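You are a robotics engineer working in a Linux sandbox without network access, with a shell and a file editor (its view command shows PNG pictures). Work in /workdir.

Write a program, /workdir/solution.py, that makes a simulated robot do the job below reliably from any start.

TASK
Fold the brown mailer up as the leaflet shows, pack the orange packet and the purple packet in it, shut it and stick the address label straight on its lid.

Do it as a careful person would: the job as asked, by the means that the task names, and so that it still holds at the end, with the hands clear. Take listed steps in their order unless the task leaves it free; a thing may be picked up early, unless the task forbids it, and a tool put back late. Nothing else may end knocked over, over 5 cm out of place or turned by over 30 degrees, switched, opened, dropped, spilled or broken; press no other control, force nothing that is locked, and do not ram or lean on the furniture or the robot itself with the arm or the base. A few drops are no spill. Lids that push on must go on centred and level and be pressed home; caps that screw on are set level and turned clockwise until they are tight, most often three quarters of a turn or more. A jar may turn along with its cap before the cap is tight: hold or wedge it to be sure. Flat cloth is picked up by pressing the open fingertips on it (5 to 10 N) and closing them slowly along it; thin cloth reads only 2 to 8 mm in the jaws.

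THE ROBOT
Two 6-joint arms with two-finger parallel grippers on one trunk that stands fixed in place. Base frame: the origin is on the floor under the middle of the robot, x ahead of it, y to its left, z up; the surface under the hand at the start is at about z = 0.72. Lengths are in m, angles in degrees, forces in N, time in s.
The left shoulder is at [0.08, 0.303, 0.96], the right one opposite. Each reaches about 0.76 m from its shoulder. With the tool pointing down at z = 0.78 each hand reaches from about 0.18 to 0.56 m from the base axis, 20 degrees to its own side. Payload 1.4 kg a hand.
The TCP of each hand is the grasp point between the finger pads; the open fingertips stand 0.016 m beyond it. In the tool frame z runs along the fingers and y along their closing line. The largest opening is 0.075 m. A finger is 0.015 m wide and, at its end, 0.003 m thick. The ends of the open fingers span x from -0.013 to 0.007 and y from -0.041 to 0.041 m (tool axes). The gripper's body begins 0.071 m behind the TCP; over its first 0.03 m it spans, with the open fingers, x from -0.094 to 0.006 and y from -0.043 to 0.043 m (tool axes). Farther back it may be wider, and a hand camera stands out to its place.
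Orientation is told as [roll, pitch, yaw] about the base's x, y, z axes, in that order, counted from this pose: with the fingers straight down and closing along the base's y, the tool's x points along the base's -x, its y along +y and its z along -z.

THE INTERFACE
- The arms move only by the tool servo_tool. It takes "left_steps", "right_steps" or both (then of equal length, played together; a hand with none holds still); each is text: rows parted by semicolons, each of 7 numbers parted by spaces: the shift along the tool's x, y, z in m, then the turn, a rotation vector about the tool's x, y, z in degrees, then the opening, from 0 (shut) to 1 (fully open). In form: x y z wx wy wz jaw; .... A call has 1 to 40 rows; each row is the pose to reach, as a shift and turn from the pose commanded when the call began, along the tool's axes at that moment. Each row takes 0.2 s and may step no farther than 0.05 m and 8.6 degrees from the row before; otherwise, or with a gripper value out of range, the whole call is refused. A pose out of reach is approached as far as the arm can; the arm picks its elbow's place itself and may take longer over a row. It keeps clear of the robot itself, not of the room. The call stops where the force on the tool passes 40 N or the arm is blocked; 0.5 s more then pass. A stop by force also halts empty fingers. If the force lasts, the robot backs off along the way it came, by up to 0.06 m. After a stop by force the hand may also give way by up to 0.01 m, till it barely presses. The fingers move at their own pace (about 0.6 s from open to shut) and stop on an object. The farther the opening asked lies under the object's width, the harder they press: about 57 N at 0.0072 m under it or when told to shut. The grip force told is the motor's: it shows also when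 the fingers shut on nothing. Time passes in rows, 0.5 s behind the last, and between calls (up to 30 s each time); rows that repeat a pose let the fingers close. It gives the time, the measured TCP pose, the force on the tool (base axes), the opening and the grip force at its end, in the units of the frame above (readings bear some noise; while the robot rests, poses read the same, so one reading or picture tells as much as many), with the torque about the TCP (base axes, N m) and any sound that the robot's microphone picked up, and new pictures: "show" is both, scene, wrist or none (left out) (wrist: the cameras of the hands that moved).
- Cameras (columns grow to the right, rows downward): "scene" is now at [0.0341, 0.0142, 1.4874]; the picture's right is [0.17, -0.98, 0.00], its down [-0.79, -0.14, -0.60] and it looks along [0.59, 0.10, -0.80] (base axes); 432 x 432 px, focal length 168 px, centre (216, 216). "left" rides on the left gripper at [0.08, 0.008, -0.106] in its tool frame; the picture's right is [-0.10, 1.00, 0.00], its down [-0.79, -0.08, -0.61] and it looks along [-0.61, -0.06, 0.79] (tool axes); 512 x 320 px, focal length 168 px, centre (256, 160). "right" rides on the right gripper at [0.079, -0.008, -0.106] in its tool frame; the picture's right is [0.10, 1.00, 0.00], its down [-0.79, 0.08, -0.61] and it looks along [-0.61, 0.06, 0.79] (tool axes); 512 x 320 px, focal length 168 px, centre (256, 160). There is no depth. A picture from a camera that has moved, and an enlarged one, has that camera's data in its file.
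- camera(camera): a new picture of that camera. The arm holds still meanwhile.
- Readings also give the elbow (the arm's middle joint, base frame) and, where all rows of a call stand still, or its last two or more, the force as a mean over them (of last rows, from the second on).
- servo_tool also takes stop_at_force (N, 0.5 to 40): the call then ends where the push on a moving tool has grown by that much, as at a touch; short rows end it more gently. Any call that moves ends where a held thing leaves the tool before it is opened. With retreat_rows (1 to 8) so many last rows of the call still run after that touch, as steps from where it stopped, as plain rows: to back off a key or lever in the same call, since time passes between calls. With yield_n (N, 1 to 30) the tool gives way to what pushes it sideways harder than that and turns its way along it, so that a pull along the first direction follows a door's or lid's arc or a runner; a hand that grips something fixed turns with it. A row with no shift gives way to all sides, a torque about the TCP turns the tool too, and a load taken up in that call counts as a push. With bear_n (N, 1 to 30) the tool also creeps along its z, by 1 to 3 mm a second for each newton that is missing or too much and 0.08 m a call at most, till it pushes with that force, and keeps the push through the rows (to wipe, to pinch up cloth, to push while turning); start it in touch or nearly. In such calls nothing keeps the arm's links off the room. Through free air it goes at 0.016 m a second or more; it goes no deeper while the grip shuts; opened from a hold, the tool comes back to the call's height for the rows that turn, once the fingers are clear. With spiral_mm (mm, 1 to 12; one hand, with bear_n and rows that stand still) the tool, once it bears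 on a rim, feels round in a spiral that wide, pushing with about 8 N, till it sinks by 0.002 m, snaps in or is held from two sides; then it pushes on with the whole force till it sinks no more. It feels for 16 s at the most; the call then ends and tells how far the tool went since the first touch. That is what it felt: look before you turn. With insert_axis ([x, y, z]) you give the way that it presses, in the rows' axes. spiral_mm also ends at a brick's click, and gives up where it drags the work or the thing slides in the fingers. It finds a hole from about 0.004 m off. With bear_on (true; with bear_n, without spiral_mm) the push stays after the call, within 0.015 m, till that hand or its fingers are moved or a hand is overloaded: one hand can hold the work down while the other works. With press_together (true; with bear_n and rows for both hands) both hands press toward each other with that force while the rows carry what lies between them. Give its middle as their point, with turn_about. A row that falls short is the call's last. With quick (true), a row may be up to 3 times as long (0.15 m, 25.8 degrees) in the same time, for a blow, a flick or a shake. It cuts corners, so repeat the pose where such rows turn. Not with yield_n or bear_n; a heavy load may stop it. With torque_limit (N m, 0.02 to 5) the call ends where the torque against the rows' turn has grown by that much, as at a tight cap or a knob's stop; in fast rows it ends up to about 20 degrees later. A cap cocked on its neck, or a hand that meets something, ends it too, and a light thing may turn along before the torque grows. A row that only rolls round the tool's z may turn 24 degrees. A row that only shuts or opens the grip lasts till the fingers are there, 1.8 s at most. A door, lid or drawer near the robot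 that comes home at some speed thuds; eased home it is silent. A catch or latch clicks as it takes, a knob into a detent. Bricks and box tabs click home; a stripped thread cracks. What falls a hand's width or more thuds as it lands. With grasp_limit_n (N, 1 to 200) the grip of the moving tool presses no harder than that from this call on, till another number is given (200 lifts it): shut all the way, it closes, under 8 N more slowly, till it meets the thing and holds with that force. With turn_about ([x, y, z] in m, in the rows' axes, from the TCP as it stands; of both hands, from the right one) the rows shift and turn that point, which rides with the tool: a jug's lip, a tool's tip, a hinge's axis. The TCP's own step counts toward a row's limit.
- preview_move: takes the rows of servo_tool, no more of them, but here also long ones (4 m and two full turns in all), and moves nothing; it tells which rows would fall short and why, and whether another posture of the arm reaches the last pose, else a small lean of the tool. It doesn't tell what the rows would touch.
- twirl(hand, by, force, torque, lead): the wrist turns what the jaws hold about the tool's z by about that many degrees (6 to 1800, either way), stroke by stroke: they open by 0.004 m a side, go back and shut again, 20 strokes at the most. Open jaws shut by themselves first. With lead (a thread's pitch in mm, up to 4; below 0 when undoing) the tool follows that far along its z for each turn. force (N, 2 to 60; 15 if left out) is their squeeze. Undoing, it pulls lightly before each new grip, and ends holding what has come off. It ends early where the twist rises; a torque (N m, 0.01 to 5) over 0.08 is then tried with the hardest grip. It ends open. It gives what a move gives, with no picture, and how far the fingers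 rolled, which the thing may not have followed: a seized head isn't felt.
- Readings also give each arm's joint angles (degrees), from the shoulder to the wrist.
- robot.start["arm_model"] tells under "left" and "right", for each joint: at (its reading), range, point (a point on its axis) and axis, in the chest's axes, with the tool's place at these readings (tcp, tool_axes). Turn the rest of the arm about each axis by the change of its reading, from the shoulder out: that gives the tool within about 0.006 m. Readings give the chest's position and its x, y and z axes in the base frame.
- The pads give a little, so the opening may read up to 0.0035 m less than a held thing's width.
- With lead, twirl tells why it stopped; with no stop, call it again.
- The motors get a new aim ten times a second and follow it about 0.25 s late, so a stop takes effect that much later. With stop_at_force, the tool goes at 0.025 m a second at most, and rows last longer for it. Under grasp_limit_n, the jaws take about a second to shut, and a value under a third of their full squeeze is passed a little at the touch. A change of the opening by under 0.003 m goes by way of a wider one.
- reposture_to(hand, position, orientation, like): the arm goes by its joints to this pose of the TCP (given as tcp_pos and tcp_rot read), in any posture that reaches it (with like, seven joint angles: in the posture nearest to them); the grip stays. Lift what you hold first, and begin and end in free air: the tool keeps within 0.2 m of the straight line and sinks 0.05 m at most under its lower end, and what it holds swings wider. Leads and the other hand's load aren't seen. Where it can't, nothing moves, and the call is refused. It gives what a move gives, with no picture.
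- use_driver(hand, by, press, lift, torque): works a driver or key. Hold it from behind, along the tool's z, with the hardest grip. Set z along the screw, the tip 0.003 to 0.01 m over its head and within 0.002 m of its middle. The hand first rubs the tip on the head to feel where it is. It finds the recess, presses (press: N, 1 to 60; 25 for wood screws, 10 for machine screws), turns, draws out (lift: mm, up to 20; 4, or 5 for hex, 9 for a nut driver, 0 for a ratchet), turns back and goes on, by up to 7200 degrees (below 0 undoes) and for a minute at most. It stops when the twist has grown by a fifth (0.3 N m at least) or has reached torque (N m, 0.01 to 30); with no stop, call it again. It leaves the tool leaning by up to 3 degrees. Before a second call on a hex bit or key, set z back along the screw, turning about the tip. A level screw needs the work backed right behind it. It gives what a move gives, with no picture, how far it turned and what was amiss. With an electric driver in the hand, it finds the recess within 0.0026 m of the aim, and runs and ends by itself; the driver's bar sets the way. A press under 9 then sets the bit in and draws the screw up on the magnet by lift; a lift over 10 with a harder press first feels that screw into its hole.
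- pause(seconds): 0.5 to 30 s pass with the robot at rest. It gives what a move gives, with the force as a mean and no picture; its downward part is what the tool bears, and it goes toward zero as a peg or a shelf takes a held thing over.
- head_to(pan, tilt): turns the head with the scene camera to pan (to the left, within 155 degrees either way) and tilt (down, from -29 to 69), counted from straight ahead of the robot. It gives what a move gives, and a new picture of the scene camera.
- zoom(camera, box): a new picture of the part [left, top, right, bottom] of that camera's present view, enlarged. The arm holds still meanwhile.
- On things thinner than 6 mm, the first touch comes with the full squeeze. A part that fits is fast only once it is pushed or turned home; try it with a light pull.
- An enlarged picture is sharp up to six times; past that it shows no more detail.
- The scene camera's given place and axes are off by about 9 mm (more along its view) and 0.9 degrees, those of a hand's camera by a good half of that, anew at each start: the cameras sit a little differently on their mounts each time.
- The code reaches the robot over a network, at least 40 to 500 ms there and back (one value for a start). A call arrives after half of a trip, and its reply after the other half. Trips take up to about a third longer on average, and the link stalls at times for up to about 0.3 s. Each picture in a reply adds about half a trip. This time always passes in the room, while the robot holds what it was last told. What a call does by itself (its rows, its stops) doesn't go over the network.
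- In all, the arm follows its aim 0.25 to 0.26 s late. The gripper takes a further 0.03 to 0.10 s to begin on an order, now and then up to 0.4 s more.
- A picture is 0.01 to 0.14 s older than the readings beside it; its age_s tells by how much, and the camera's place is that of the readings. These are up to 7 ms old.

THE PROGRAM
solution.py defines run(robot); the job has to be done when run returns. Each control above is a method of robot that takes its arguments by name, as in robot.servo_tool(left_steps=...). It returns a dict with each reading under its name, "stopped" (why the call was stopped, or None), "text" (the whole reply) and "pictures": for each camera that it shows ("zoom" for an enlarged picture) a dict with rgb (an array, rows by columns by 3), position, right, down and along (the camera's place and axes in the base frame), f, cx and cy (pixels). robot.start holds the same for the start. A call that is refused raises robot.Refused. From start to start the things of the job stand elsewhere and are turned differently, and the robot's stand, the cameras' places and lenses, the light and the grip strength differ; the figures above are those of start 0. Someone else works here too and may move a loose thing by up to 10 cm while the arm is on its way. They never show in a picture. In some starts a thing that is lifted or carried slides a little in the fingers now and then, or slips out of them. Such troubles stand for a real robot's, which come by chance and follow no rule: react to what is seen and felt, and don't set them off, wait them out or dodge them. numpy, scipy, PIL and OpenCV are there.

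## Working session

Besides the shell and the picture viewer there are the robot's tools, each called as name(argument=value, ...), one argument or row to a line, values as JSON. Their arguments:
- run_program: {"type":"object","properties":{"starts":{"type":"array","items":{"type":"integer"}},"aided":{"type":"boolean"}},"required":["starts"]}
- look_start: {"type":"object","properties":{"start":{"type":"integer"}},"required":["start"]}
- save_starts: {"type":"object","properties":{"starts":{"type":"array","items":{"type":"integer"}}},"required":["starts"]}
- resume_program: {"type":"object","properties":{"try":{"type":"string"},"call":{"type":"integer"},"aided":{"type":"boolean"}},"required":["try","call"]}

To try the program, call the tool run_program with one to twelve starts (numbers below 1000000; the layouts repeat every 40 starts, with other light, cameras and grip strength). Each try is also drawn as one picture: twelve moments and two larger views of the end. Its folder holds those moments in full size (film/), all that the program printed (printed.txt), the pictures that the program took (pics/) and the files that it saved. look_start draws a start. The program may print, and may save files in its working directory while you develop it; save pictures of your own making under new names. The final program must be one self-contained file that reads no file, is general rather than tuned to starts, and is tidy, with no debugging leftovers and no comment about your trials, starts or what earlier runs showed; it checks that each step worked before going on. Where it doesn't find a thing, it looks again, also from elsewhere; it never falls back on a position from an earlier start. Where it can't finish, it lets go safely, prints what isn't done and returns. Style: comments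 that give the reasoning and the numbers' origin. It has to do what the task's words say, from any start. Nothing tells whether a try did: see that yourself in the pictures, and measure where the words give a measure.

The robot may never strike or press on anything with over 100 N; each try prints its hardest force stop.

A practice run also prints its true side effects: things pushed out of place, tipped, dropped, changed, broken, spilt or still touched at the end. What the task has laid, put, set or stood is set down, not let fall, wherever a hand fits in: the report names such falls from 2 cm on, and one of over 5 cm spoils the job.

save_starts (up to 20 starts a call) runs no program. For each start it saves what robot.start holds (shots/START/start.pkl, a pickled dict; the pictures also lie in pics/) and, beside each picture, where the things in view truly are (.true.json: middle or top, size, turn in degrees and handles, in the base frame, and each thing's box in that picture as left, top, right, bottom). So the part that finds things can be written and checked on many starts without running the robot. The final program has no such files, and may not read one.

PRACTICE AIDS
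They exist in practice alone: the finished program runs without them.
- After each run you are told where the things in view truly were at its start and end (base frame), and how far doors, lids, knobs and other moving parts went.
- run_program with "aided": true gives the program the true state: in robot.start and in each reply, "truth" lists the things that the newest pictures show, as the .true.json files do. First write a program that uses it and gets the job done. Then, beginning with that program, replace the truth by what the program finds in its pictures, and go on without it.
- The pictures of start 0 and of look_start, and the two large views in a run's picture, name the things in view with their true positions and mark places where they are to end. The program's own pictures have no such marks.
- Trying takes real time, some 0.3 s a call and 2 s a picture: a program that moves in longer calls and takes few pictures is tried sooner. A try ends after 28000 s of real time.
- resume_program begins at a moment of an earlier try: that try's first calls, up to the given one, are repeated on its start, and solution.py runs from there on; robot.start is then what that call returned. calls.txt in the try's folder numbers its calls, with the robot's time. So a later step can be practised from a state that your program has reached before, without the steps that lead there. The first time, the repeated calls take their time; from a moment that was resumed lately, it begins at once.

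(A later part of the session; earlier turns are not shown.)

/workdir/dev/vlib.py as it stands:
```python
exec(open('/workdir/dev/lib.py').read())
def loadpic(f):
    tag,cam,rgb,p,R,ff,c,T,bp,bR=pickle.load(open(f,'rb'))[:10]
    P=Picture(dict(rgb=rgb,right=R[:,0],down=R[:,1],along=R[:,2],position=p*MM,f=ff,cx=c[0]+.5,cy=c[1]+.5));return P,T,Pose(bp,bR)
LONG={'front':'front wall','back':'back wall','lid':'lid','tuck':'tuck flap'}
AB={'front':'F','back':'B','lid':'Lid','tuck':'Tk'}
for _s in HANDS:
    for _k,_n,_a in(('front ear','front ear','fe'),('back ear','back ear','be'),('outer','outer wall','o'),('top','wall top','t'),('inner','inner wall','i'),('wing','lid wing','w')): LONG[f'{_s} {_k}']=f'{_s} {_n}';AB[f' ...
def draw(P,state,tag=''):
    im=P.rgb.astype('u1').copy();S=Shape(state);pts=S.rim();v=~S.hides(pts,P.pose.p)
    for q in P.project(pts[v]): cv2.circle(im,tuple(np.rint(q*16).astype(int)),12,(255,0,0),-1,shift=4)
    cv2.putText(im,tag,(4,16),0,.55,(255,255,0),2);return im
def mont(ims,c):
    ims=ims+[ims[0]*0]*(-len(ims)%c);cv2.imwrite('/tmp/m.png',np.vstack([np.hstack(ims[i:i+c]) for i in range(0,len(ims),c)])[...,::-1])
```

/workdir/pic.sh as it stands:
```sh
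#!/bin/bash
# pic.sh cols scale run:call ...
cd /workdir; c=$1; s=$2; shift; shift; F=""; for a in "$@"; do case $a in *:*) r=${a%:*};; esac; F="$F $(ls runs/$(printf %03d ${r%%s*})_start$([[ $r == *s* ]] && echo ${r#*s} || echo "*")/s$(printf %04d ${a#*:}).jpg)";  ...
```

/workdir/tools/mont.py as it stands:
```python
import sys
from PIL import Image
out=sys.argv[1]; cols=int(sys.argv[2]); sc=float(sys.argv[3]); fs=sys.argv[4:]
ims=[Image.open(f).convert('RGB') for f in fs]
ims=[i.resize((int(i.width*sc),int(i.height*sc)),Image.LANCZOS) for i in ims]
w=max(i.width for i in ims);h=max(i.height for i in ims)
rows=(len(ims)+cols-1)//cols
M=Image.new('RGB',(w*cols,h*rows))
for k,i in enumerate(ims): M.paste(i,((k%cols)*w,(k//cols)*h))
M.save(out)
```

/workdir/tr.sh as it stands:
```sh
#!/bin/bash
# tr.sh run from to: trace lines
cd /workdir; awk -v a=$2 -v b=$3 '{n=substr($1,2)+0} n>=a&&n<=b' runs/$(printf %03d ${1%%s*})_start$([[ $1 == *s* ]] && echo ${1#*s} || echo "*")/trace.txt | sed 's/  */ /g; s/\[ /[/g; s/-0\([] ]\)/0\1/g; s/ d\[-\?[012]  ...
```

View /tmp/m.png

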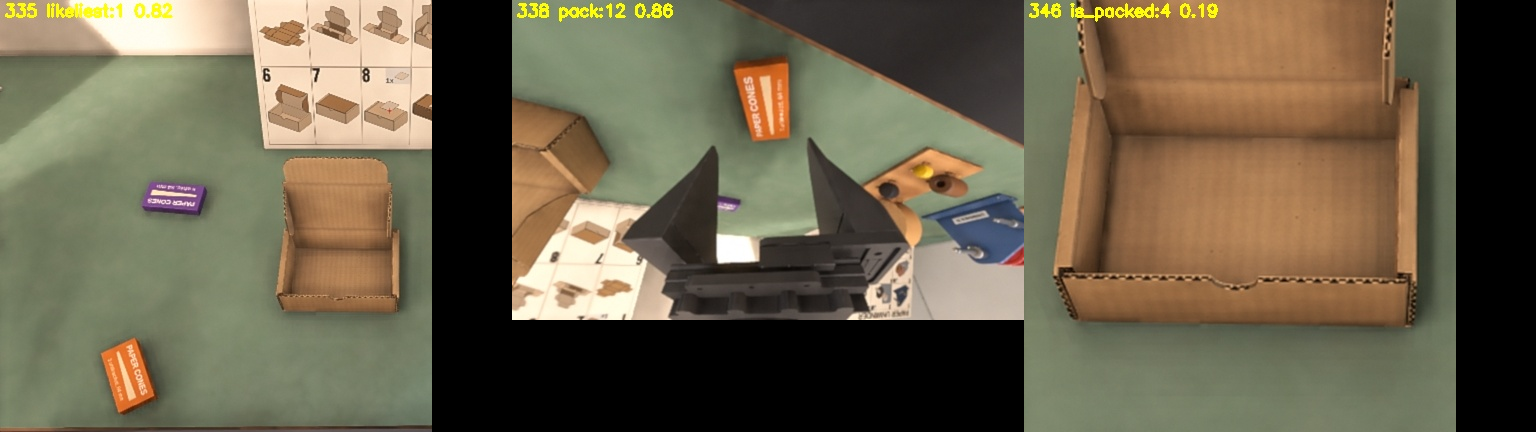

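```bash
cd /workdir && cat src/20_kinematics.py src/50_rig.py
```

```text
# -------------------------------------------------------------- kinematics
# Link lengths are those of robot.start["arm_model"]. Hand poses are those of the
# fingertips, 16 mm beyond the TCP, since all folding is done with the tips.

TCP_TO_TIP = Pose((0, 0, 16))
WRIST_TO_TIP = np.array([44.0, 0, 182.3])
TOOL_AT_ZERO = np.array([[0, 0, 1], [0, 1, 0], [-1, 0, 0.0]])
FINGERS_DOWN = np.diag([-1.0, 1, -1])
UPPER_ARM, FOREARM, FOREARM_RISE = 264.0, np.hypot(245, 60), atan2(60, 245)
JOINT_LOW = np.array([-140, -88, -63, -88, -88, -118])       # at -76 the elbow is straight and may flip
JOINT_HIGH = np.array([140, 118, 85, 88, 88, 118])
SIDE = {"left": 1, "right": -1}


def arm_base(hand):
    return np.array([60.0, 300 * SIDE[hand], 960])


def forward(hand, q):
    """Tip pose for six joint angles (counted alike for both arms)."""
    pitch = q[1] + q[2] + q[3]
    wrist = (20 * X + ry(q[1]) @ (0, 0, UPPER_ARM) + ry(q[1] + q[2]) @ (245, 0, 60)
             + ry(pitch) @ (74, 0, 0))
    R = rz(q[0]) @ ry(pitch) @ rz(q[4]) @ rx(q[5]) @ TOOL_AT_ZERO
    return Pose(arm_base(hand) + rz(q[0]) @ wrist + R @ WRIST_TO_TIP, R)


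def inverse(hand, tip):
    """Joint angles, elbow up, for a tip pose. Beyond reach the elbow comes out past its limit."""
    wrist = tip.p - tip.R @ WRIST_TO_TIP - arm_base(hand)
    pan = atan2(wrist[1], wrist[0])
    M = rz(-pan) @ tip.R @ TOOL_AT_ZERO.T
    pitch = 90 + wrap(atan2(-M[2, 0], M[0, 0]) - 90)
    sway = np.degrees(np.arcsin(np.clip(M[1, 0], -1, 1)))
    roll = atan2(-M[1, 2], M[1, 1])
    out, _, up = rz(-pan) @ wrist - 20 * X - ry(pitch) @ (74, 0, 0)
    bend = np.degrees(np.arccos(np.clip(
        (out ** 2 + up ** 2 - UPPER_ARM ** 2 - FOREARM ** 2) / (2 * UPPER_ARM * FOREARM), -1, 1)))
    shoulder = atan2(out, up) - atan2(FOREARM * sin(bend), UPPER_ARM + FOREARM * cos(bend))
    elbow = bend - 90 + FOREARM_RISE
    return np.array([pan, shoulder, elbow, pitch - shoulder - elbow, sway, roll])


def joint_room(hand, tip):
    """Degrees that the joint nearest its limit has left; negative when out of reach."""
    q = inverse(hand, tip)
    return min((q - JOINT_LOW).min(), (JOINT_HIGH - q).min())


JOINT_STIFFNESS = np.array([220, 220, 220, 15, 15, 10.0])      # N m per radian, measured by pushing


def levers(hand, q):
    """How far the tips move for each joint's turn, in mm per radian."""
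    here = forward(hand, q).p
    return np.array([forward(hand, q + nudge).p - here for nudge in 0.01 * np.eye(6)]) / np.radians(0.01)


def give(hand, tip):
    """The matrix that takes a force on the tips to the way they yield, in mm per N."""
    arms = levers(hand, inverse(hand, tip))
    return arms.T / JOINT_STIFFNESS @ arms * MM


def pushing(hand, tip, force):
    """The pose to command so that the soft joints leave the tips at `tip`, pushing with `force` N."""
    q = inverse(hand, tip)
    return forward(hand, q + np.degrees(levers(hand, q) @ force * MM / JOINT_STIFFNESS))


# ----------------------------------------------------------------- the rig

FULL_OPENING = 75.0


def hand_at(p, heading, lean=0.0, toward=0.0):
    """Fingertips at p, pointing down, with the gripper's body on the `heading` side of them and
    its camera opposite; then the whole hand leant by `lean` to the side `toward`."""
    return Pose(p, turn(lean * np.array([-sin(toward), cos(toward), 0])) @ rz(heading) @ FINGERS_DOWN)


def steps_between(starts, goals, shift, angle):
    """Even steps from one (pose, opening) of each hand to the next, none over `shift` and `angle`."""
    count = 1
    for hand, (start, was) in starts.items():
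        goal, opening = goals[hand]
        # The fingers need three rows for their whole way.
        count = max(count, np.linalg.norm(goal.p - start.p) / shift, abs(opening - was) / 25.01,
                    np.linalg.norm(turn_vector(start.R.T @ goal.R)) / angle)
    return [{hand: (start.toward(goals[hand][0], share), was + share * (goals[hand][1] - was))
             for hand, (start, was) in starts.items()} for share in np.linspace(0, 1, int(np.ceil(count)) + 1)[1:]]


class Arm:
    """One arm's commanded pose, and what tells its true pose from the one that it reads."""

    def __init__(self, hand):
        self.hand = hand
        self.offsets = np.zeros(6)      # true joint angles less those read
        self.mount = None               # the camera's true pose in the tips' frame
        self.command = None
        self.in_step = True             # whether `command` is known to be the robot's own
        self.opening = FULL_OPENING

    def true(self, read):
        return forward(self.hand, inverse(self.hand, read) + self.offsets)

    def as_read(self, true):
        """The pose to ask for. Where a joint would pass its limit, the hand leans to keep the tips in place."""
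        def miss(joints):
            pose = forward(self.hand, joints + self.offsets)
            return np.r_[pose.p - true.p, 0.2 * turn_vector(true.R.T @ pose.R)]

        q, limits = inverse(self.hand, true) - self.offsets, (JOINT_LOW + 1, JOINT_HIGH - 1)
        if (q != np.clip(q, *limits)).any():
            q = least_squares(miss, np.clip(q, *limits), bounds=limits, method="dogbox", max_nfev=15).x
        return forward(self.hand, q)


class Rig:
    """Both arms and the cameras, addressed in true poses of the base frame."""

    def __init__(self, robot):
        self.robot = robot
        self.reply = robot.start
        self.clicks = 0                 # how many the microphone has picked up
        self.views = {camera: Picture(data) for camera, data in robot.start["pictures"].items()}
        self.head = None                # the scene camera's calibrated pose
        self.arms = {hand: Arm(hand) for hand in HANDS}
        for hand, arm in self.arms.items():
            arm.command = self.read(hand)
            arm.mount = arm.command.inverse() @ self.views[hand].pose

    def read(self, hand):
        roll, pitch, yaw = self.reply[hand + "_tcp_rot"]
        R = rz(yaw) @ ry(pitch) @ rx(roll) @ FINGERS_DOWN
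        return Pose(np.array(self.reply[hand + "_tcp_pos"]) / MM, R) @ TCP_TO_TIP

    def tip(self, hand):
        return self.arms[hand].true(self.read(hand))

    def aim(self, hand):
        return self.arms[hand].true(self.arms[hand].command)

    def width(self, hand):
        return self.reply[hand + "_grip_width"] / MM

    def move(self, step=25.0, rest=0, left=None, right=None, **options):
        """Go through each hand's waypoints, the n-th of both together, at most `step` mm a row.

        A waypoint is a pose or (pose, opening). Returns why the robot stopped short, or None.
        """
        paths = {hand: path if isinstance(path, list) else [path]
                 for hand, path in zip(HANDS, (left, right)) if path is not None}
        here, rows = {hand: (self.aim(hand), self.arms[hand].opening) for hand in paths}, []
        for index in range(max(map(len, paths.values()))):
            there = {hand: path[min(index, len(path) - 1)] for hand, path in paths.items()}
            there = {hand: goal if isinstance(goal, tuple) else (goal, here[hand][1]) for hand, goal in there.items()}
            rows += [{hand: (self.arms[hand].as_read(pose), opening) for hand, (pose, opening) in row.items()}
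                     for row in steps_between(here, there, step, min(7.5, step))]
            here = there
        return self.play(rows + rows[-1:] * rest, options)

    def settle(self, hand, pose, opening, within=1.5):
        """Friction stops the joints short. Aim beyond `pose` by what is missing until the tips are there."""
        aim = pose
        for _ in range(4):
            self.move(8, **{hand: (aim, opening)})
            lag = pose.p - self.tip(hand).p
            if np.linalg.norm(lag) < within:
                break
            aim = aim.shifted(0.8 * lag)

    def commands(self, hands):
        return {hand: (self.arms[hand].command, self.arms[hand].opening) for hand in hands}

    def play(self, rows, options):
        overloads, still = 0, self.commands(HANDS)
        while rows:
            # The robot refuses rows of over 50 mm or 8.6 degrees, and calls of over 40 rows.
            before = [self.commands(rows[0])] + rows
            rows = [part for start, goal in zip(before, rows) for part in steps_between(start, goal, 46, 8.4)]
            stopped = self.send({hand: [row[hand] for row in rows[:40]] for hand in rows[0]}, options)
            if not stopped:
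                rows = rows[40:]
                continue
            # Card that gives way between the fingers looks to the robot like a lost load, and
            # card that snaps makes the force peak for a moment. Neither is a reason to give up.
            overloads += "left the tool" not in stopped
            if "stop_at_force" in options or overloads > 1:
                return stopped
            # A stop slackens the other hand too, which may have been holding the mailer down.
            # It has to bear on again slowly, or it would drag the mailer.
            done = int(re.search(r"stopped in row (\d+)", self.reply["text"])[1]) - 1
            rows = [still | row for row in rows[done:]]
            rows[:1] = steps_between(self.commands(HANDS), rows[0], 5, 2)
        return None

    def send(self, rows, options):
        steps = {}
        for hand, path in rows.items():
            arm = self.arms[hand]
            back, lines = arm.command.inverse(), []
            for arm.command, arm.opening in path:
                shift = back @ arm.command @ TCP_TO_TIP.inverse()
                row = [*(shift.p + TCP_TO_TIP.p) * MM, *turn_vector(shift.R), arm.opening / FULL_OPENING]
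                lines.append(" ".join(f"{value:.5f}" for value in row))
            steps[hand + "_steps"] = "; ".join(lines)
        self.reply = self.robot.servo_tool(**steps, **options)
        self.clicks += self.reply["text"].count("click")
        for hand in HANDS:
            # Rows count from the robot's own command, which stays where a cut-short move ended.
            if self.reply["stopped"] or f"{hand} hand out of reach" in self.reply["text"]:
                self.arms[hand].command, self.arms[hand].in_step = self.read(hand), False
        return self.reply["stopped"]

    def get_in_step(self, hand):
        """After a stop under load, the reading may be 10 mm from the robot's command, and a peak of
        force at a call's very end resets that command untold. A move to a pose of the base frame,
        made in free air, sets it anew."""
        arm = self.arms[hand]
        if not arm.in_step or np.linalg.norm(self.read(hand).p - arm.command.p) > 8:
            arm.command, arm.in_step = self.read(hand), True
            position, orientation, like = (self.reply[f"{hand}_{key}"] for key in ("tcp_pos", "tcp_rot", "joint angles"))
            with suppress(self.robot.Refused):
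                self.reply = self.robot.reposture_to(hand=hand, position=position, orientation=orientation, like=like)

    def hand_picture(self, hand):
        picture = Picture(self.robot.camera(camera=hand)["pictures"][hand])
        picture.pose = self.tip(hand) @ self.arms[hand].mount
        return picture

    def aim_head(self, pan):
        self.head = Picture(self.robot.head_to(pan=pan, tilt=60)["pictures"]["scene"]).pose

    def close_up(self, points, margin, camera="scene"):
        """An enlarged picture of these points and of `margin` mm around them."""
        view, points = self.views[camera], np.reshape(points, (-1, 3))
        pose = self.tip(camera) @ self.arms[camera].mount if camera in HANDS else self.head
        pixels, size = view.project(points, pose), np.array(view.rgb.shape[1::-1])
        middle = np.clip((pixels.min(0) + pixels.max(0)) / 2, 0, size - 1)
        half = np.ptp(pixels, axis=0) / 2 + view.f * margin / np.linalg.norm(points[0] - pose.p)
        half = size * (half / size).max()
        box = np.clip([middle - half, middle + half], 0, size - 1)
        picture = Picture(self.robot.zoom(camera=camera, box=[int(v) for v in box.flat])["pictures"]["zoom"])
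        picture.pose = pose
        return picture

    def table_picture(self):
        corners = WORK_MIDDLE + rectangle(-1, 1, -1, 1) * WORK_REACH
        return self.close_up(np.insert(corners, 2, TABLE_Z, 1), 0)

    def wait(self, seconds):
        self.reply = self.robot.pause(seconds=seconds)

    def park(self, *hands):
        """Out of the scene camera's view of the work, high over everything on the table."""
        poses = {hand: hand_at((240, 455 * SIDE[hand], 950), 10 * SIDE[hand]) for hand in hands}
        self.move(40, **poses)
        for hand, pose in poses.items():
            if np.linalg.norm(self.tip(hand).p - pose.p) > 60:
                # An elbow that has flipped only comes back by way of the joints.
                self.reply = self.robot.reposture_to(
                    hand=hand, position=list(pose @ -TCP_TO_TIP.p * MM), orientation=[0, 0, 10 * SIDE[hand]],
                    like=self.robot.start[hand + "_joint angles"])
                self.arms[hand].in_step = False
            self.get_in_step(hand)
```

```bash
cd /workdir && cat dev/harness.py; grep -h "meet the robot" runs/1[0-3]*/log.txt | awk '{print $3}' | sort | uniq -c; cat dev/st.py; cat dev/dry.py
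```

```text
# development only: logging, state saving and restoring
import pickle,time,os,traceback,sys
np.set_printoptions(precision=1,suppress=True,linewidth=200)
RESUME=None;STOP=99;TRACE=()
def log(*a):
    with open('log.txt','a') as f: print(*[round(float(x),2) if isinstance(x,(float,np.floating)) else x for x in a],file=f)
AB={'front':'F','back':'B','lid':'Lid','tuck':'Tk'};LONG={'front':'front wall','back':'back wall','lid':'lid','tuck':'tuck flap'}
for _s in HANDS:
    for _k,_n,_a in(('front ear','front ear','fe'),('back ear','back ear','be'),('outer','outer wall','o'),('top','wall top','t'),('inner','inner wall','i'),('wing','lid wing','w')): LONG[f'{_s} {_k}']=f'{_s} {_n}';AB[f'{_s} {_k}']=_s[0].upper()+_a
def caller(skip=()):
    f=sys._getframe(2)
    while f and (f.f_code.co_name in ('go','move','play','send','follow','settle','f','<listcomp>','<dictcomp>','measure')+tuple(skip) or f.f_code.co_name[0]=='_'): f=f.f_back
    return f'{f.f_code.co_name}:{f.f_lineno-f.f_code.co_firstlineno}'
class Spy:
    def __init__(s,robot,n=0): s.r=robot;s.start=robot.start;s.Refused=robot.Refused;s.n=n;s.T={};s.eat(robot.start)
    def eat(s,r):
        s.now={t['name']:t for t in r.get('truth') or []};s.T.update(s.now);s.t=r.get('time_s',s.__dict__.get('t',0))
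    def __getattr__(s,k):
        def f(**kw):
            r=getattr(s.r,k)(**kw);s.n+=1;s.eat(r)
            if k=='servo_tool':
                for l in r['text'].split('\n'):
                    if not l.startswith(('left_','right_','time_s','chest','head pan')) and 'joints allow' not in l and 'stops so far' not in l:
                        key=caller().split(':')[0],l[:14];G[key]=G.get(key,0)+1
                        if 'stopped in' in l: open('stops.txt','a').write(l+'\n')
                        if G[key]<3 or 'heard' in l: log('   !',s.n,caller(),l.replace(', approached as far as the arm can','').split('; the comm')[0].split('(the read')[0][:130])
            return r
        return f
def truth_pose(rig,name='brown mailer'):
    m=rig.robot.now.get(name);return m and on_table(m['centre'][0]*1000,m['centre'][1]*1000,m['yaw'])
def true_angles(rig): return {n:rig.robot.now['brown mailer '+l]['now'] for n,l in LONG.items() if 'brown mailer '+l in rig.robot.now}
def keep(rig,p,tag,state=None,extra=None):
    n=rig.robot.n;im=p.rgb.astype('u1').copy()
    if state is not None:
        S=Shape(state);pts=S.rim();v=~S.hides(pts,p.pose.p)
        for q in p.project(pts[v]): cv2.circle(im,tuple(np.rint(q*16).astype(int)),10,(255,0,0),-1,shift=4)
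    cv2.putText(im,f'{n} {tag}',(4,16),0,.55,(255,255,0),2);cv2.imwrite(f's{n:04d}.jpg',im[...,::-1])
    b=G['bench'].box or Pose()
    pickle.dump((tag,'scene',p.rgb.astype('u1'),p.pose.p,p.pose.R,p.f,p.centre,rig.robot.now,b.p,b.R,extra),open(f's{n:04d}.pkl','wb'))
G={};LASTA={};I_=lambda v:str(np.rint(v).astype(int))
def err(rig,pose,name='brown mailer',period=360):
    t=truth_pose(rig,name)
    if not t: return ''
    d=rig.__dict__.get('d0') or Pose();e=(d@t).inverse()@pose;m=rig.robot.now[name]
    return f" d[{e.p[0]:.0f} {e.p[1]:.0f} {wrap(e.yaw,period):.0f}]"+(f" tilt{m['tilt']}" if m['tilt'] else '')
_solve=Fit.solve
def _solve2(s,likely,before):
    st=_solve(s,likely,before);G['fit']=s,st,likely,before;return st
Fit.solve=_solve2
_look=Bench.look
def _look2(b,*a,**k):
    was=b.box;r=_look(b,*a,**k);rig=b.rig;fit,st,likely,before=G['fit'];c=caller();m=fit.misfit(st);mv=was.inverse()@b.box
    keep(rig,fit.picture,c,st,dict(state=st,likely=likely,before=before,expected=fit.expected,spread=fit.spread,card=fit.card.astype('f2')))
    T=true_angles(rig);s=''
    for n,v in b.angles.items():
        t=T.get(n);l=LASTA.get(n,(0,0));t_=l[1] if t is None else t
        if abs(v-l[0])>4 or abs(t_-l[1])>4: s+=f' {AB[n]}={v:.0f}'+('' if t is None else '.' if abs(t-v)<2.5 else f'/{t:.0f}');LASTA[n]=v,t_
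    log(f"#{rig.robot.n} {c}"+(f" mv[{mv.p[0]:.0f} {mv.p[1]:.0f} {mv.yaw:.0f}]" if np.hypot(*mv.p[:2])>2.5 or abs(mv.yaw)>1.5 else '')+err(rig,b.box).replace('-0 ','0 ').replace('-0]','0]').replace(' d[0 0 0]','')+(f' MIS={m:.3f}' if m>.004 else '')+s)
    return r
Bench.look=_look2
_find=find
def _find2(rig,what,*a,**k):
    n=rig.robot.n;p=_find(rig,what,*a,**k);o=G.get(what);G[what]=p
    if o is None or np.linalg.norm(o.p-p.p)>3 or rig.robot.n-n>2: log(f"#{rig.robot.n} find {what} {I_(p.p[:2])} {p.yaw:.0f} c{G['contrast']:.2f} n{rig.robot.n-n}"+err(rig,p,what.replace('label','address label'),180))
    return p
find=_find2
_match=match_outline
def _match2(picture,likeness,outline,*a):
    p,c=_match(picture,likeness,outline,*a);G['contrast']=c;rig=G['bench'].rig;w=caller()
    keep(rig,picture,f'{w} {c:.2f}')
    if not w.startswith(('find:','search_b')): log(f"#{rig.robot.n} match {w} {I_(p.p[:2])} {p.yaw:.0f} c{c:.2f}"+(err(rig,p,'address label') if 'label' in w else ''))
    return p,c
match_outline=_match2
_move=Rig.move
def _move2(rig,*a,**k):
    r=_move(rig,*a,**k);c=caller(('hold_down','let_go','feel_table'));b=G['bench'];s=f"#{rig.robot.n} t{rig.robot.t:.0f} {c}"
    if b.box is not None:
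        s+=err(rig,b.box);T=true_angles(rig);L=G.setdefault('L',{})
        for n,v in T.items():
            if abs(v-L.get(n,0))>1.5: s+=f' {AB[n]}={v:.0f}';L[n]=v
        for h in HANDS:
            if k.get(h) is None and h in b.ways_out: s+=f" H{np.linalg.norm(rig.reply[h+'_wrist_force']):.0f}"
            if k.get(h) is not None:
                f=np.array((-SIDE[h],1,1));R=b.box.R.T
                s+=f" |{h[0]} {I_(b.tip(h).p)} e{I_(f*(R@(rig.tip(h).p-rig.aim(h).p)))} F{I_(f*(R@rig.reply[h+'_wrist_force']))}"+(f" w{rig.width(h):.1f}" if rig.width(h)>.1 else '')
    with open('trace.txt','a') as f: print(s,file=f)
    return r
Rig.move=_move2
_send=Rig.send
def _send2(s,rows,o):
    for h,p in rows.items():
        r=[joint_room(h,x[0]) for x in p]
        if min(r)<1.01: log('   ! limit',s.robot.n+1,caller(),h,sum(x<1.01 for x in r),'of',len(r))
    return _send(s,rows,o)
Rig.send=_send2
def _enc(o):
    if isinstance(o,(Pose,Arm,Picture,Table,Rig,Bench)): return ('@',type(o).__name__,{k:_enc(v) for k,v in o.__dict__.items() if k not in('robot','smooth','redness')})
    if isinstance(o,dict): return {k:_enc(v) for k,v in o.items()}
    if isinstance(o,(list,tuple)): return type(o)(map(_enc,o))
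    return o
def _dec(o):
    if isinstance(o,tuple) and len(o)==3 and isinstance(o[0],str) and o[0]=='@':
        x=object.__new__(globals()[o[1]]);x.__dict__=_dec(o[2]);return x
    if isinstance(o,dict): return {k:_dec(v) for k,v in o.items()}
    if isinstance(o,(list,tuple)): return type(o)(map(_dec,o))
    return o
def snap(b,tag,cam='scene',point=(0,20,30),r=170):
    keep(b.rig,b.rig.close_up(b.box@point,r) if cam=='scene' else b.rig.hand_picture(cam),tag)
def before_steps(b): pass
def run(robot):
    first=0
    if RESUME:
        first=RESUME[1];n,b,la=pickle.load(open(f'/workdir/runs/{RESUME[0]}/state_{first}.pkl','rb'));b=_dec(b);b.rig.robot=Spy(robot,n);LASTA.update(la)
    else: b=Bench(Rig(Spy(robot)))
    G['bench']=b;rig=b.rig
    try:
        before_steps(b)
        for i,(name,step,*args) in list(enumerate(STEPS+[('END',None)]))[first:]:
            rig.reply={k:v for k,v in rig.reply.items() if k not in('pictures','truth')}
            pickle.dump((rig.robot.n,_enc(b),LASTA),open(f'state_{i}.pkl','wb'))
            log(f'== {i} {name} call {rig.robot.n} t{rig.robot.t:.0f}',f'box {I_(b.box.p[:2])} {b.box.yaw:.0f}' if b.box else '')
            if not step:
                snap(b,'end',r=110);l=truth_pose(rig,'address label')
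                if l: d=truth_pose(rig).inverse()@l;log('label',d.p[:2],d.yaw,rig.robot.now['address label'],{AB[k]:v for k,v in true_angles(rig).items()})
            if i>=STOP or not step: break
            step(b,*args)
            if i==0 and truth_pose(rig): rig.d0=b.box@truth_pose(rig).inverse()
    except Exception as e: log('EXC',repr(e),[f'{f.name}:{f.line[:40]}' for f in traceback.extract_tb(e.__traceback__)[1:] if f.name[0]!='_'][-4:])
      1 before_steps:14
      1 before_steps:16
      1 carry_in:10
      1 carry_in:11
      8 crease_lid:10
      1 crease_lid:11
      6 draw_front_wall_up:10
      2 draw_front_wall_up:12
      1 draw_front_wall_up:8
      5 draw_front_wall_up:9
      2 feel_table:3
     72 fold_tuck:11
      4 fold_tuck:14
      4 fold_tuck:9
      4 pinch_up:10
      1 pinch_up:11
      1 pinch_up:13
      1 pinch_up:8
      2 pinch_up:9
      2 press_over:13
      1 push_back_wall:7
      3 push_front_wall:11
      1 push_front_wall:2
      1 push_front_wall:9
      2 raise_back_wall:13
      1 shut_mailer:10
      4 shut_mailer:15
      1 would
exec(open('/workdir/dev/vlib.py').read())
def _dec(o):
    if isinstance(o,tuple) and len(o)==3 and isinstance(o[0],str) and o[0]=='@':
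        x=object.__new__(globals()[o[1]]);x.__dict__=_dec(o[2]);return x
    if isinstance(o,dict): return {k:_dec(v) for k,v in o.items()}
    if isinstance(o,(list,tuple)): return type(o)(map(_dec,o))
    return o
def state(run,i): return _dec(pickle.load(open(f'/workdir/runs/{run}/state_{i}.pkl','rb'))[1])
exec(open('/workdir/dev/st.py').read());exec(open('/workdir/dev/handmodel.py').read())
def caller():
    f=sys._getframe(2)
    while f.f_code.co_name in ('go','move','play','send','follow','settle','<listcomp>','<dictcomp>','let_go','hold_down','press_over','drag','feel_edge'): f=f.f_back
    return f.f_code.co_name
NEAR=np.array([(-94,43,-100),(-94,-43,-100),(100,0,-148),(-44,43,-205),(-44,-43,-205)],float)
class DryRig(Rig):
    def __init__(s):
        s.arms={h:Arm(h) for h in HANDS};s.clicks=0;s.rec={};s.gaps=False
        for h,a in s.arms.items(): a.command=hand_at((240,455*SIDE[h],950),10*SIDE[h]);a.as_read=a.true=lambda p:p
        s.at={h:a.command for h,a in s.arms.items()}
    def tip(s,h): return s.arms[h].command
    def width(s,h): return 3
    def wait(s,t): pass
    def get_in_step(s,h): pass
    def play(s,rows,o):
        c=caller()
        if c=='roll_over': s.clicks+=1
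        for row in rows:
            for h,(p,w) in row.items(): s.arms[h].command,s.arms[h].opening=p,w
            for h,(p,w) in row.items():
                q=inverse(h,p);r=np.minimum(q-JOINT_LOW,JOINT_HIGH-q);r[2]=min(r[2],q[2]-JOINT_LOW[2]-1)
                e=s.rec.setdefault(c,[(99,),999,999]);e[0]=min(e[0],(r.min(),h[0]+str(r.argmin())));e[1]=min(e[1],(p@NEAR)[:,0].min())
            if s.gaps: e[2]=min(e[2],gap(*[arm_parts(h,s.arms[h].command,s.arms[h].opening) for h in HANDS])[0])
def pushing(h,tip,f): return tip
def press_over(bench,hand,on_wall,side,most): bench.go({hand:[on_wall(most)]})
def _look(b,hand='right',bent=None,camera=None):
    b.angles|={panel_name(k,hand):a for k,a in (bent or {}).items()};return b.side(hand)
Bench.look=_look
def dry(x,y,yaw,gaps=False,**ang):
    b=Bench(DryRig());b.box=b.home=on_table(x,y,yaw);b.rig.gaps=gaps;b.angles|=ang;b.go({h:[ASIDE] for h in HANDS});b.rig.rec={};return b
def report(b,room=6,body=135,g=15):
    return ' '.join(f'{c}:'+(f'{e[0][1]}={e[0][0]:.0f}' if e[0][0]<room else '')+(f' B{e[1]:.0f}' if e[1]<body else '')+(f' G{e[2]:.0f}' if e[2]<g else '') for c,e in b.rig.rec.items() if e[0][0]<room or e[1]<body or e[2]<g)
```

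```bash
cd /workdir && ./pic.sh 3 1 133s84:419 443 465 488 512 534 558 444 466
```

```text
(no output)
```

View /tmp/m.png

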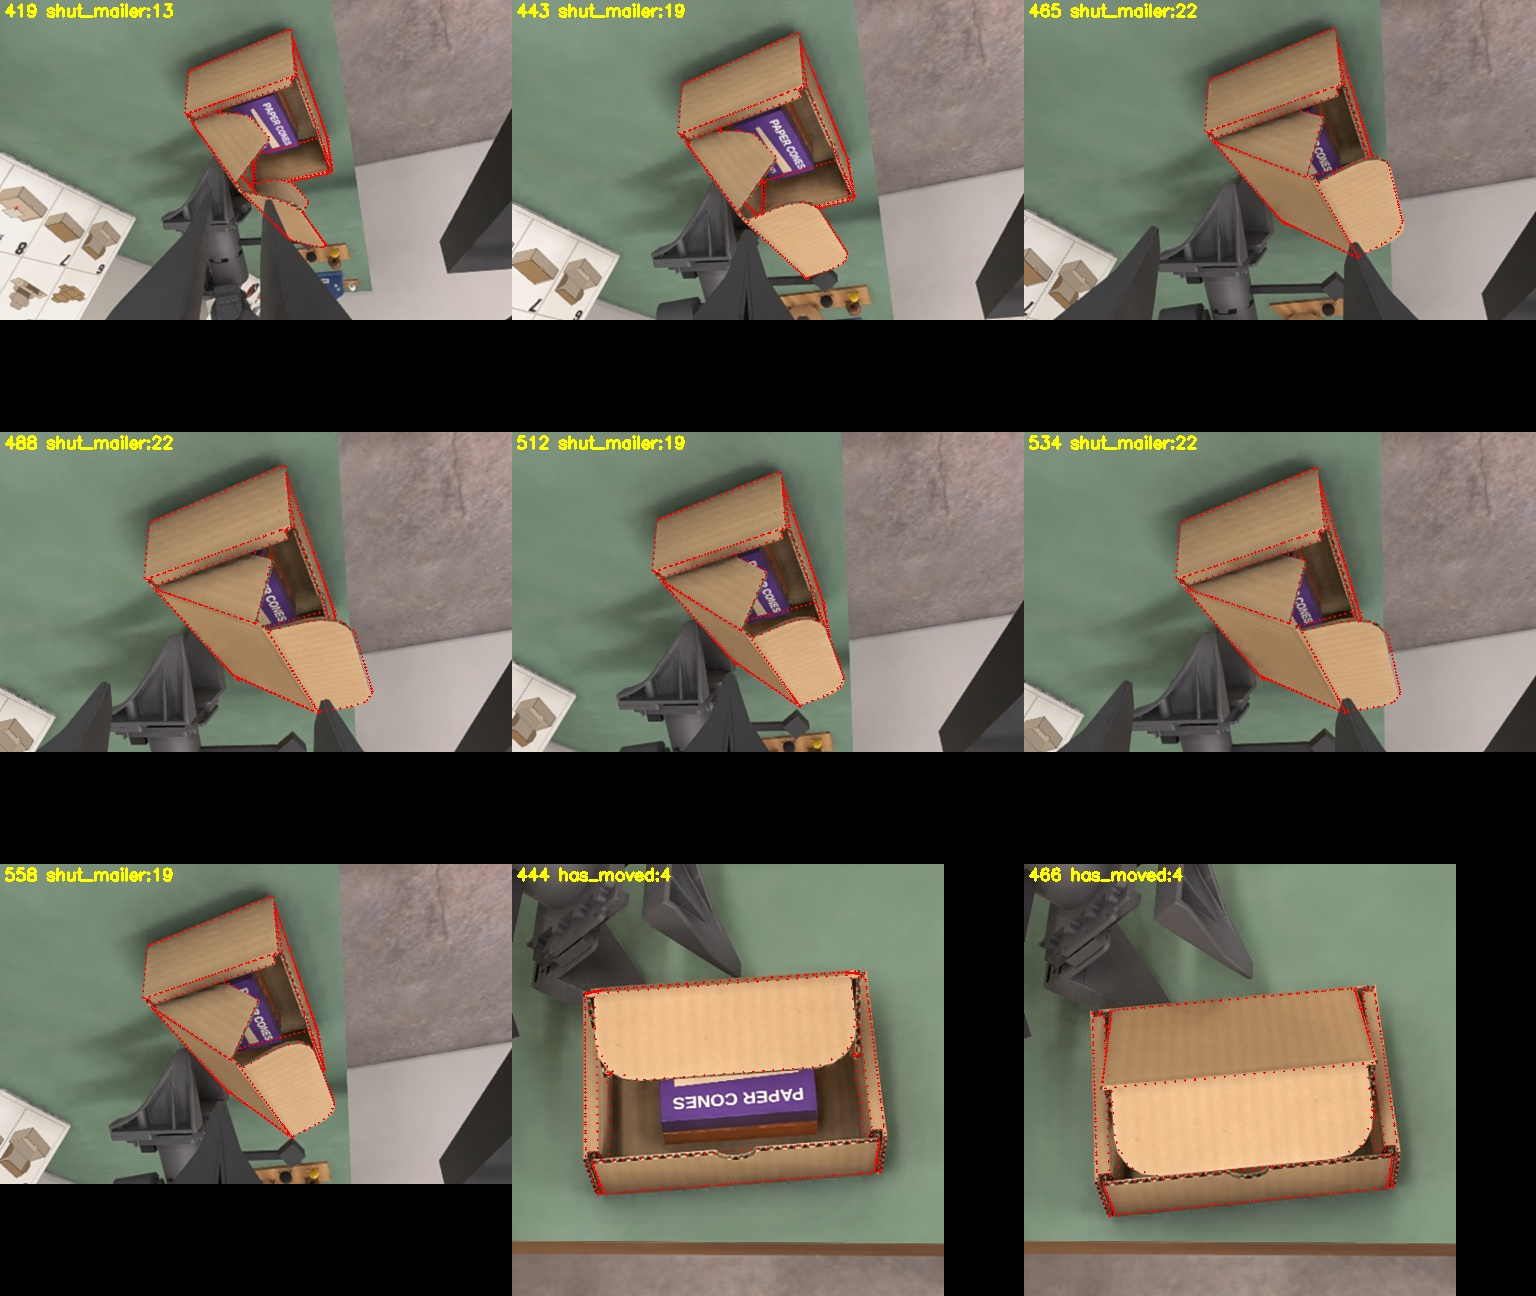

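```bash
cd /workdir && ./tr.sh 133s84 443 490; for s in 80 81 82 88 89 90 92 95 97; do echo == $s; grep shut_lid runs/133_start$s/trace.txt | sed 's/  */ /g; s/\[ /[/g' | awk '{$1="";$2="";$3="";print}' | sed 's/ e\[[^]]*\]//; s/ w[0-9.]*$//' | sed -n '6,16p' | tr '\n' ';' ; echo; done
```

```text
#445 shut_lid:7 H16 |r [-17 -13 150] e[0 0 2] F[1 -1 2] w46.4
#446 shut_lid:9 Lid=39 Tk=86 H16 |r [-16 -12 121] e[-1 -3 2] F[-1 1 4] w46.7
#447 shut_lid:9 Lid=51 Tk=99 H16 |r [-13 -15 101] e[-2 -6 -1] F[-4 4 0] w46.3
#448 shut_lid:9 Lid=50 H16 |r [-15 -15 104] e[1 -7 -2] F[-4 5 0] w46.3
#449 shut_lid:9 H16 |r [-16 -15 105] e[2 -7 -3] F[-2 3 0] w46.3
#450 shut_lid:9 Lid=60 Tk=112 H16 |r [-14 -14 85] e[-4 -6 0] F[-2 0 0] w45.7
#451 shut_lid:9 H16 |r [-14 -14 86] e[-1 -6 -2] F[-1 -1 -3] w45.7
#452 shut_lid:9 H16 |r [-15 -14 87] e[1 -6 -3] F[2 -2 -1] w45.7
#453 shut_lid:9 Lid=64 Tk=116 H16 |r [-14 -14 79] e[-5 -3 2] F[-4 1 1] w45.5
#454 shut_lid:9 H16 |r [-15 -15 78] e[-3 -1 1] F[2 -2 1] w45.5
#455 shut_lid:9 H16 |r [-16 -16 79] e[-1 0 0] F[0 -1 0] w45.5
#456 shut_lid:9 Lid=69 H15 |r [-15 -18 73] e[-6 3 6] F[-3 2 2] w46.1
#457 shut_lid:9 Tk=114 H15 |r [-16 -19 73] e[-5 5 7] F[0 0 2] w45.8
#458 shut_lid:11 Lid=67 Tk=97 H16 |r [-17 -27 76] e[-7 12 8] F[3 -1 4] w61.8
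#459 shut_lid:11 d[0 7 -1] Lid=74 Tk=67 H16 |r [-16 -37 70] e[-6 11 6] F[1 1 4] w71.9
#460 shut_lid:11 d[0 7 -1] Lid=87 Tk=42 H16 |r [-16 -40 60] e[-8 16 9] F[3 -3 10] w71.8
#461 shut_lid:11 d[0 7 -1] Lid=88 Tk=30 H17 |r [-15 -42 58] e[-16 22 15] F[1 0 14] w71.8
#463 shut_lid:13 d[2 11 -1] Lid=54 Tk=52 H16 |r [-18 -49 122] e[-1 1 -1] F[1 0 -2] w71.8
#464 shut_mailer:22 d[2 11 -1] H16 |r [160 -34 203] e[0 1 -2] F[-1 4 2] w71.8
#467 shut_lid:7 H17 |r [-18 -14 151] e[-1 0 3] F[1 -1 2] w45.8
#468 shut_lid:9 H16 |r [-16 -11 121] e[-2 -1 2] F[0 0 2] w45.8
#469 shut_lid:9 H17 |r [-15 -13 118] e[0 1 -1] F[1 1 0] w45.8
#470 shut_lid:9 H16 |r [-17 -16 119] e[0 1 -2] F[-3 4 -1] w45.8
#471 shut_lid:9 d[-2 -12 0] Lid=66 Tk=54 H15 |r [-12 -13 102] e[-1 -3 -1] F[-5 5 -1] w46.0
#472 shut_lid:9 d[-2 -12 1] Lid=64 H16 |r [-14 -13 104] e[2 -1 -2] F[-1 0 -1] w46.1
#473 shut_lid:9 d[-2 -12 1] H15 |r [-17 -14 106] e[2 0 -2] F[-2 2 -1] w46.1
#474 shut_lid:9 d[-3 -12 1] Lid=75 Tk=66 H16 |r [-12 -17 84] e[-2 -8 -2] F[-2 0 2] w45.8
#475 shut_lid:9 d[-3 -12 1] H15 |r [-13 -17 86] e[2 -9 -4] F[-3 2 0] w45.8
#476 shut_lid:9 d[-2 -12 1] H15 |r [-14 -16 86] e[4 -10 -6] F[1 -4 -2] w45.9
#477 shut_lid:9 d[-3 -12 1] Lid=80 H15 |r [-10 -19 75] e[0 -6 -1] F[-2 3 0] w46.0
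#478 shut_lid:9 d[-3 -12 1] H16 |r [-14 -18 79] e[3 -6 -2] F[-2 2 0] w46.0
#479 shut_lid:9 d[-3 -12 1] H17 |r [-9 -25 68] e[0 -3 1] F[1 0 4] w46.0
#480 shut_lid:9 d[-3 -12 1] H17 |r [-14 -24 71] e[1 -5 -1] F[2 -1 1] w46.0
#481 shut_lid:11 d[-5 -7 1] Lid=76 Tk=61 H16 |r [-12 -34 72] e[-2 5 4] F[2 -3 2] w62.0
#482 shut_lid:11 d[-4 -4 0] Lid=81 H16 |r [-13 -43 67] e[-2 7 4] F[2 -2 2] w71.9
#483 shut_lid:11 d[-5 -3 0] Lid=88 Tk=28 H16 |r [-13 -46 60] e[-6 12 9] F[3 -3 12] w71.8
#484 shut_lid:11 d[-4 -4 0] F=87 Lid=90 Tk=8 H16 |r [-12 -47 57] e[-14 17 13] F[3 -4 18] w71.8
#486 shut_lid:13 Lid=56 Tk=33 H15 |r [-16 -51 121] e[2 0 -2] F[1 0 -4] w71.9
#487 shut_mailer:22 H15 |r [160 -34 203] e[0 1 -2] F[1 -3 -2] w71.9
#490 fold_tuck:9 H16 |r [-15 -103 110] e[2 -1 0] F[2 -4 1]
== 80
   d[-0 -0 0] Lid=60 Tk=108 H17 |r [-15 -18 84] F[-5 3 0];   d[-0 -0 0] H18 |r [-15 -18 85] F[-2 -2 -2];   d[-0 -0 0] Lid=59 H17 |r [-16 -18 87] F[-4 4 0];   d[-0 -0 0] Lid=65 Tk=111 H17 |r [-15 -19 78] F[-4 2 0];   d[-0 -0 0] Lid=70 H17 |r [-15 -21 71] F[2 -2 3];   d[-1 3 0] Lid=68 Tk=101 H16 |r [-15 -32 73] F[3 -3 2];   d[-1 3 0] Lid=73 H17 |r [-16 -37 69] F[3 -3 4];   d[-1 10 0] Lid=91 Tk=88 H17 |r [-14 -47 56] F[0 0 4];   d[-1 11 0] H16 |r [-12 -49 53] F[-1 1 12];   d[-1 11 0] H18 |r [-17 -51 121] F[2 -3 -2];
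== 81
   d[0 1 -0] H16 |r [-14 -15 87] F[-4 2 1];   d[0 1 -0] Lid=64 Tk=117 H18 |r [-14 -15 78] F[-2 1 2];   d[0 1 -0] H16 |r [-15 -16 79] F[2 -2 0];   d[0 1 -0] Lid=67 H16 |r [-15 -18 73] F[0 0 6];   d[0 1 -0] H16 |r [-16 -19 74] F[2 -3 4];   d[0 1 -0] H17 |r [-16 -19 73] F[0 2 4];   d[1 3 -0] Tk=97 H16 |r [-16 -28 75] F[1 -2 4];   d[1 3 -0] Lid=70 H18 |r [-17 -33 72] F[1 -2 5];   d[-0 13 -1] Lid=93 Tk=86 H17 |r [-14 -47 57] F[1 -3 2];   d[-0 13 -1] H17 |r [-13 -48 55] F[-1 1 10];   d[-0 13 -1] H17 |r [-17 -50 122] F[-2 2 -2];
== 82
   d[0 -1 0] Lid=59 Tk=110 H16 |r [-14 -16 86] F[-4 0 1];   d[0 -1 0] H16 |r [-15 -16 86] F[1 -3 -1];   d[0 -1 0] H16 |r [-15 -16 87] F[0 -3 -2];   d[0 -1 0] Lid=65 Tk=114 H16 |r [-14 -16 77] F[-3 1 2];   d[0 -1 0] H17 |r [-15 -16 78] F[2 -2 -1];   d[0 -1 0] Lid=68 H16 |r [-15 -18 73] F[-1 -1 5];   d[0 -1 0] H16 |r [-15 -20 72] F[2 -3 5];   d[0 -0 -1] Lid=66 Tk=98 H16 |r [-16 -27 75] F[1 -1 3];   d[1 3 -1] Lid=72 H16 |r [-17 -34 70] F[3 -2 4];   d[1 12 -1] Lid=93 Tk=86 H17 |r [-13 -47 57] F[1 0 3];   d[1 13 -1] H16 |r [-12 -49 54] F[-1 2 9];
== 88
   d[-1 -1 -1] Lid=59 Tk=107 H18 |r [-14 -19 85] F[-2 1 4];   d[-0 -1 -1] H17 |r [-14 -18 86] F[-1 -1 1];   d[-0 -1 -1] H17 |r [-14 -18 87] F[0 -3 0];   d[-0 -1 -1] Lid=64 Tk=111 H17 |r [-14 -20 77] F[4 -5 3];   d[-0 -1 -1] H17 |r [-14 -20 78] F[-1 0 2];   d[-0 -1 -1] Lid=68 H17 |r [-14 -22 72] F[0 0 6];   d[-0 0 -2] Lid=65 Tk=104 H17 |r [-15 -31 75] F[2 -2 4];   d[0 3 -2] Lid=73 Tk=102 H17 |r [-15 -40 69] F[1 -1 4];   d[-1 7 -2] Lid=89 Tk=91 H18 |r [-15 -47 57] F[2 -3 4];   d[-3 10 -2] Lid=92 Tk=87 H16 |r [-11 -50 53] F[-1 2 13];   d[-2 9 -1] H18 |r [-17 -52 121] F[0 0 -2];
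== 89
   d[-1 -0 -0] Lid=58 Tk=108 H18 |r [-15 -19 85] F[-5 2 1];   d[-1 -0 -0] H17 |r [-15 -19 86] F[-3 2 2];   d[-1 -0 -0] Lid=63 Tk=111 H17 |r [-15 -20 77] F[-5 1 2];   d[-1 -0 -0] H18 |r [-15 -20 77] F[1 -3 0];   d[-1 -0 -0] Lid=68 H17 |r [-15 -22 71] F[-3 1 3];   d[-1 2 -0] Tk=104 H18 |r [-13 -34 73] F[3 -4 2];   d[-0 5 -0] Lid=74 Tk=102 H17 |r [-14 -42 68] F[4 -3 4];   d[-0 8 -0] F=89 Lid=90 Tk=90 H17 |r [-13 -48 57] F[3 -3 4];   d[-0 9 -0] Lid=91 Tk=88 H18 |r [-12 -51 53] F[-1 2 13];   d[-0 9 -0] H17 |r [-16 -53 121] F[0 0 -2];
== 90
   d[1 -1 0] Lid=62 Tk=109 H16 |r [-13 -18 83] F[-3 1 3];   d[1 -1 0] H16 |r [-13 -17 85] F[1 -4 -1];   d[2 -1 0] Lid=60 Tk=111 H17 |r [-15 -16 87] F[-3 1 0];   d[2 -1 0] Lid=66 H16 |r [-14 -18 77] F[-3 1 2];   d[2 -1 0] H16 |r [-14 -18 77] F[3 -2 0];   d[2 -1 0] H16 |r [-14 -18 77] F[-2 0 -1];   d[2 -1 0] Lid=71 H16 |r [-14 -20 71] F[-1 1 3];   d[2 -1 0] H17 |r [-14 -21 71] F[2 -4 4];   d[1 0 0] Lid=68 Tk=99 H16 |r [-15 -30 74] F[2 -1 3];   d[1 2 0] Lid=75 H17 |r [-15 -37 69] F[4 -3 3];   d[0 11 -1] Lid=93 Tk=86 H17 |r [-12 -48 56] F[3 -3 4];
== 92
   d[1 -1 1] Lid=59 Tk=114 H16 |r [-15 -14 85] F[-4 2 1];   d[1 -1 1] H16 |r [-15 -14 86] F[2 -5 1];   d[1 -1 1] H16 |r [-15 -15 87] F[1 -2 0];   d[1 -1 1] Lid=64 Tk=117 H16 |r [-15 -15 78] F[-3 2 3];   d[1 -1 1] H16 |r [-15 -15 78] F[3 -5 2];   d[1 -1 1] Lid=69 H16 |r [-15 -18 73] F[1 -2 6];   d[1 -1 1] H16 |r [-16 -19 73] F[2 -1 3];   d[1 0 1] Lid=66 Tk=98 H16 |r [-16 -27 76] F[3 -2 4];   d[1 1 1] Lid=72 H16 |r [-17 -33 71] F[3 -2 5];   d[1 10 -0] Lid=94 Tk=85 H17 |r [-15 -45 56] F[1 -2 3];   d[1 10 -0] H16 |r [-13 -47 54] F[4 -3 13];
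== 95
   d[1 -1 0] Lid=61 Tk=111 H16 |r [-14 -15 85] F[-2 0 2];   d[1 -1 0] H16 |r [-15 -16 85] F[-5 4 0];   d[1 -1 0] H17 |r [-15 -16 86] F[1 -2 -2];   d[1 -1 0] Lid=66 Tk=114 H16 |r [-14 -16 78] F[-3 2 3];   d[1 -1 0] H16 |r [-15 -16 77] F[-1 0 2];   d[1 -1 0] H16 |r [-16 -17 78] F[-2 2 0];   d[1 -1 0] Lid=71 H16 |r [-15 -19 72] F[0 -2 5];   d[1 -1 0] Tk=112 H15 |r [-15 -19 71] F[-2 1 2];   d[1 1 0] Tk=98 H16 |r [-15 -29 73] F[1 -1 2];   d[1 3 0] Lid=76 H16 |r [-16 -36 69] F[2 -2 4];   d[1 12 -1] Lid=94 Tk=85 H15 |r [-13 -47 56] F[3 -3 5];
== 97
   d[0 1 -0] Lid=59 Tk=116 H16 |r [-14 -11 87] F[1 -3 4];   d[0 1 -0] H15 |r [-15 -12 86] F[-3 2 1];   d[0 1 -0] H15 |r [-16 -13 88] F[-4 3 0];   d[0 1 -0] Lid=64 H16 |r [-14 -13 80] F[-1 -2 6];   d[0 1 -0] H15 |r [-15 -14 79] F[5 -5 3];   d[0 1 -0] H15 |r [-16 -15 79] F[2 -2 3];   d[0 1 -0] Lid=70 H15 |r [-15 -17 73] F[-1 1 5];   d[0 1 -0] Tk=114 H15 |r [-16 -18 73] F[-2 2 4];   d[0 1 -0] Tk=97 H16 |r [-16 -27 75] F[1 1 3];   d[0 6 -0] Lid=77 H16 |r [-15 -37 70] F[-1 1 4];   d[-0 11 -0] Lid=95 Tk=84 H15 |r [-14 -45 57] F[4 -3 7];
```

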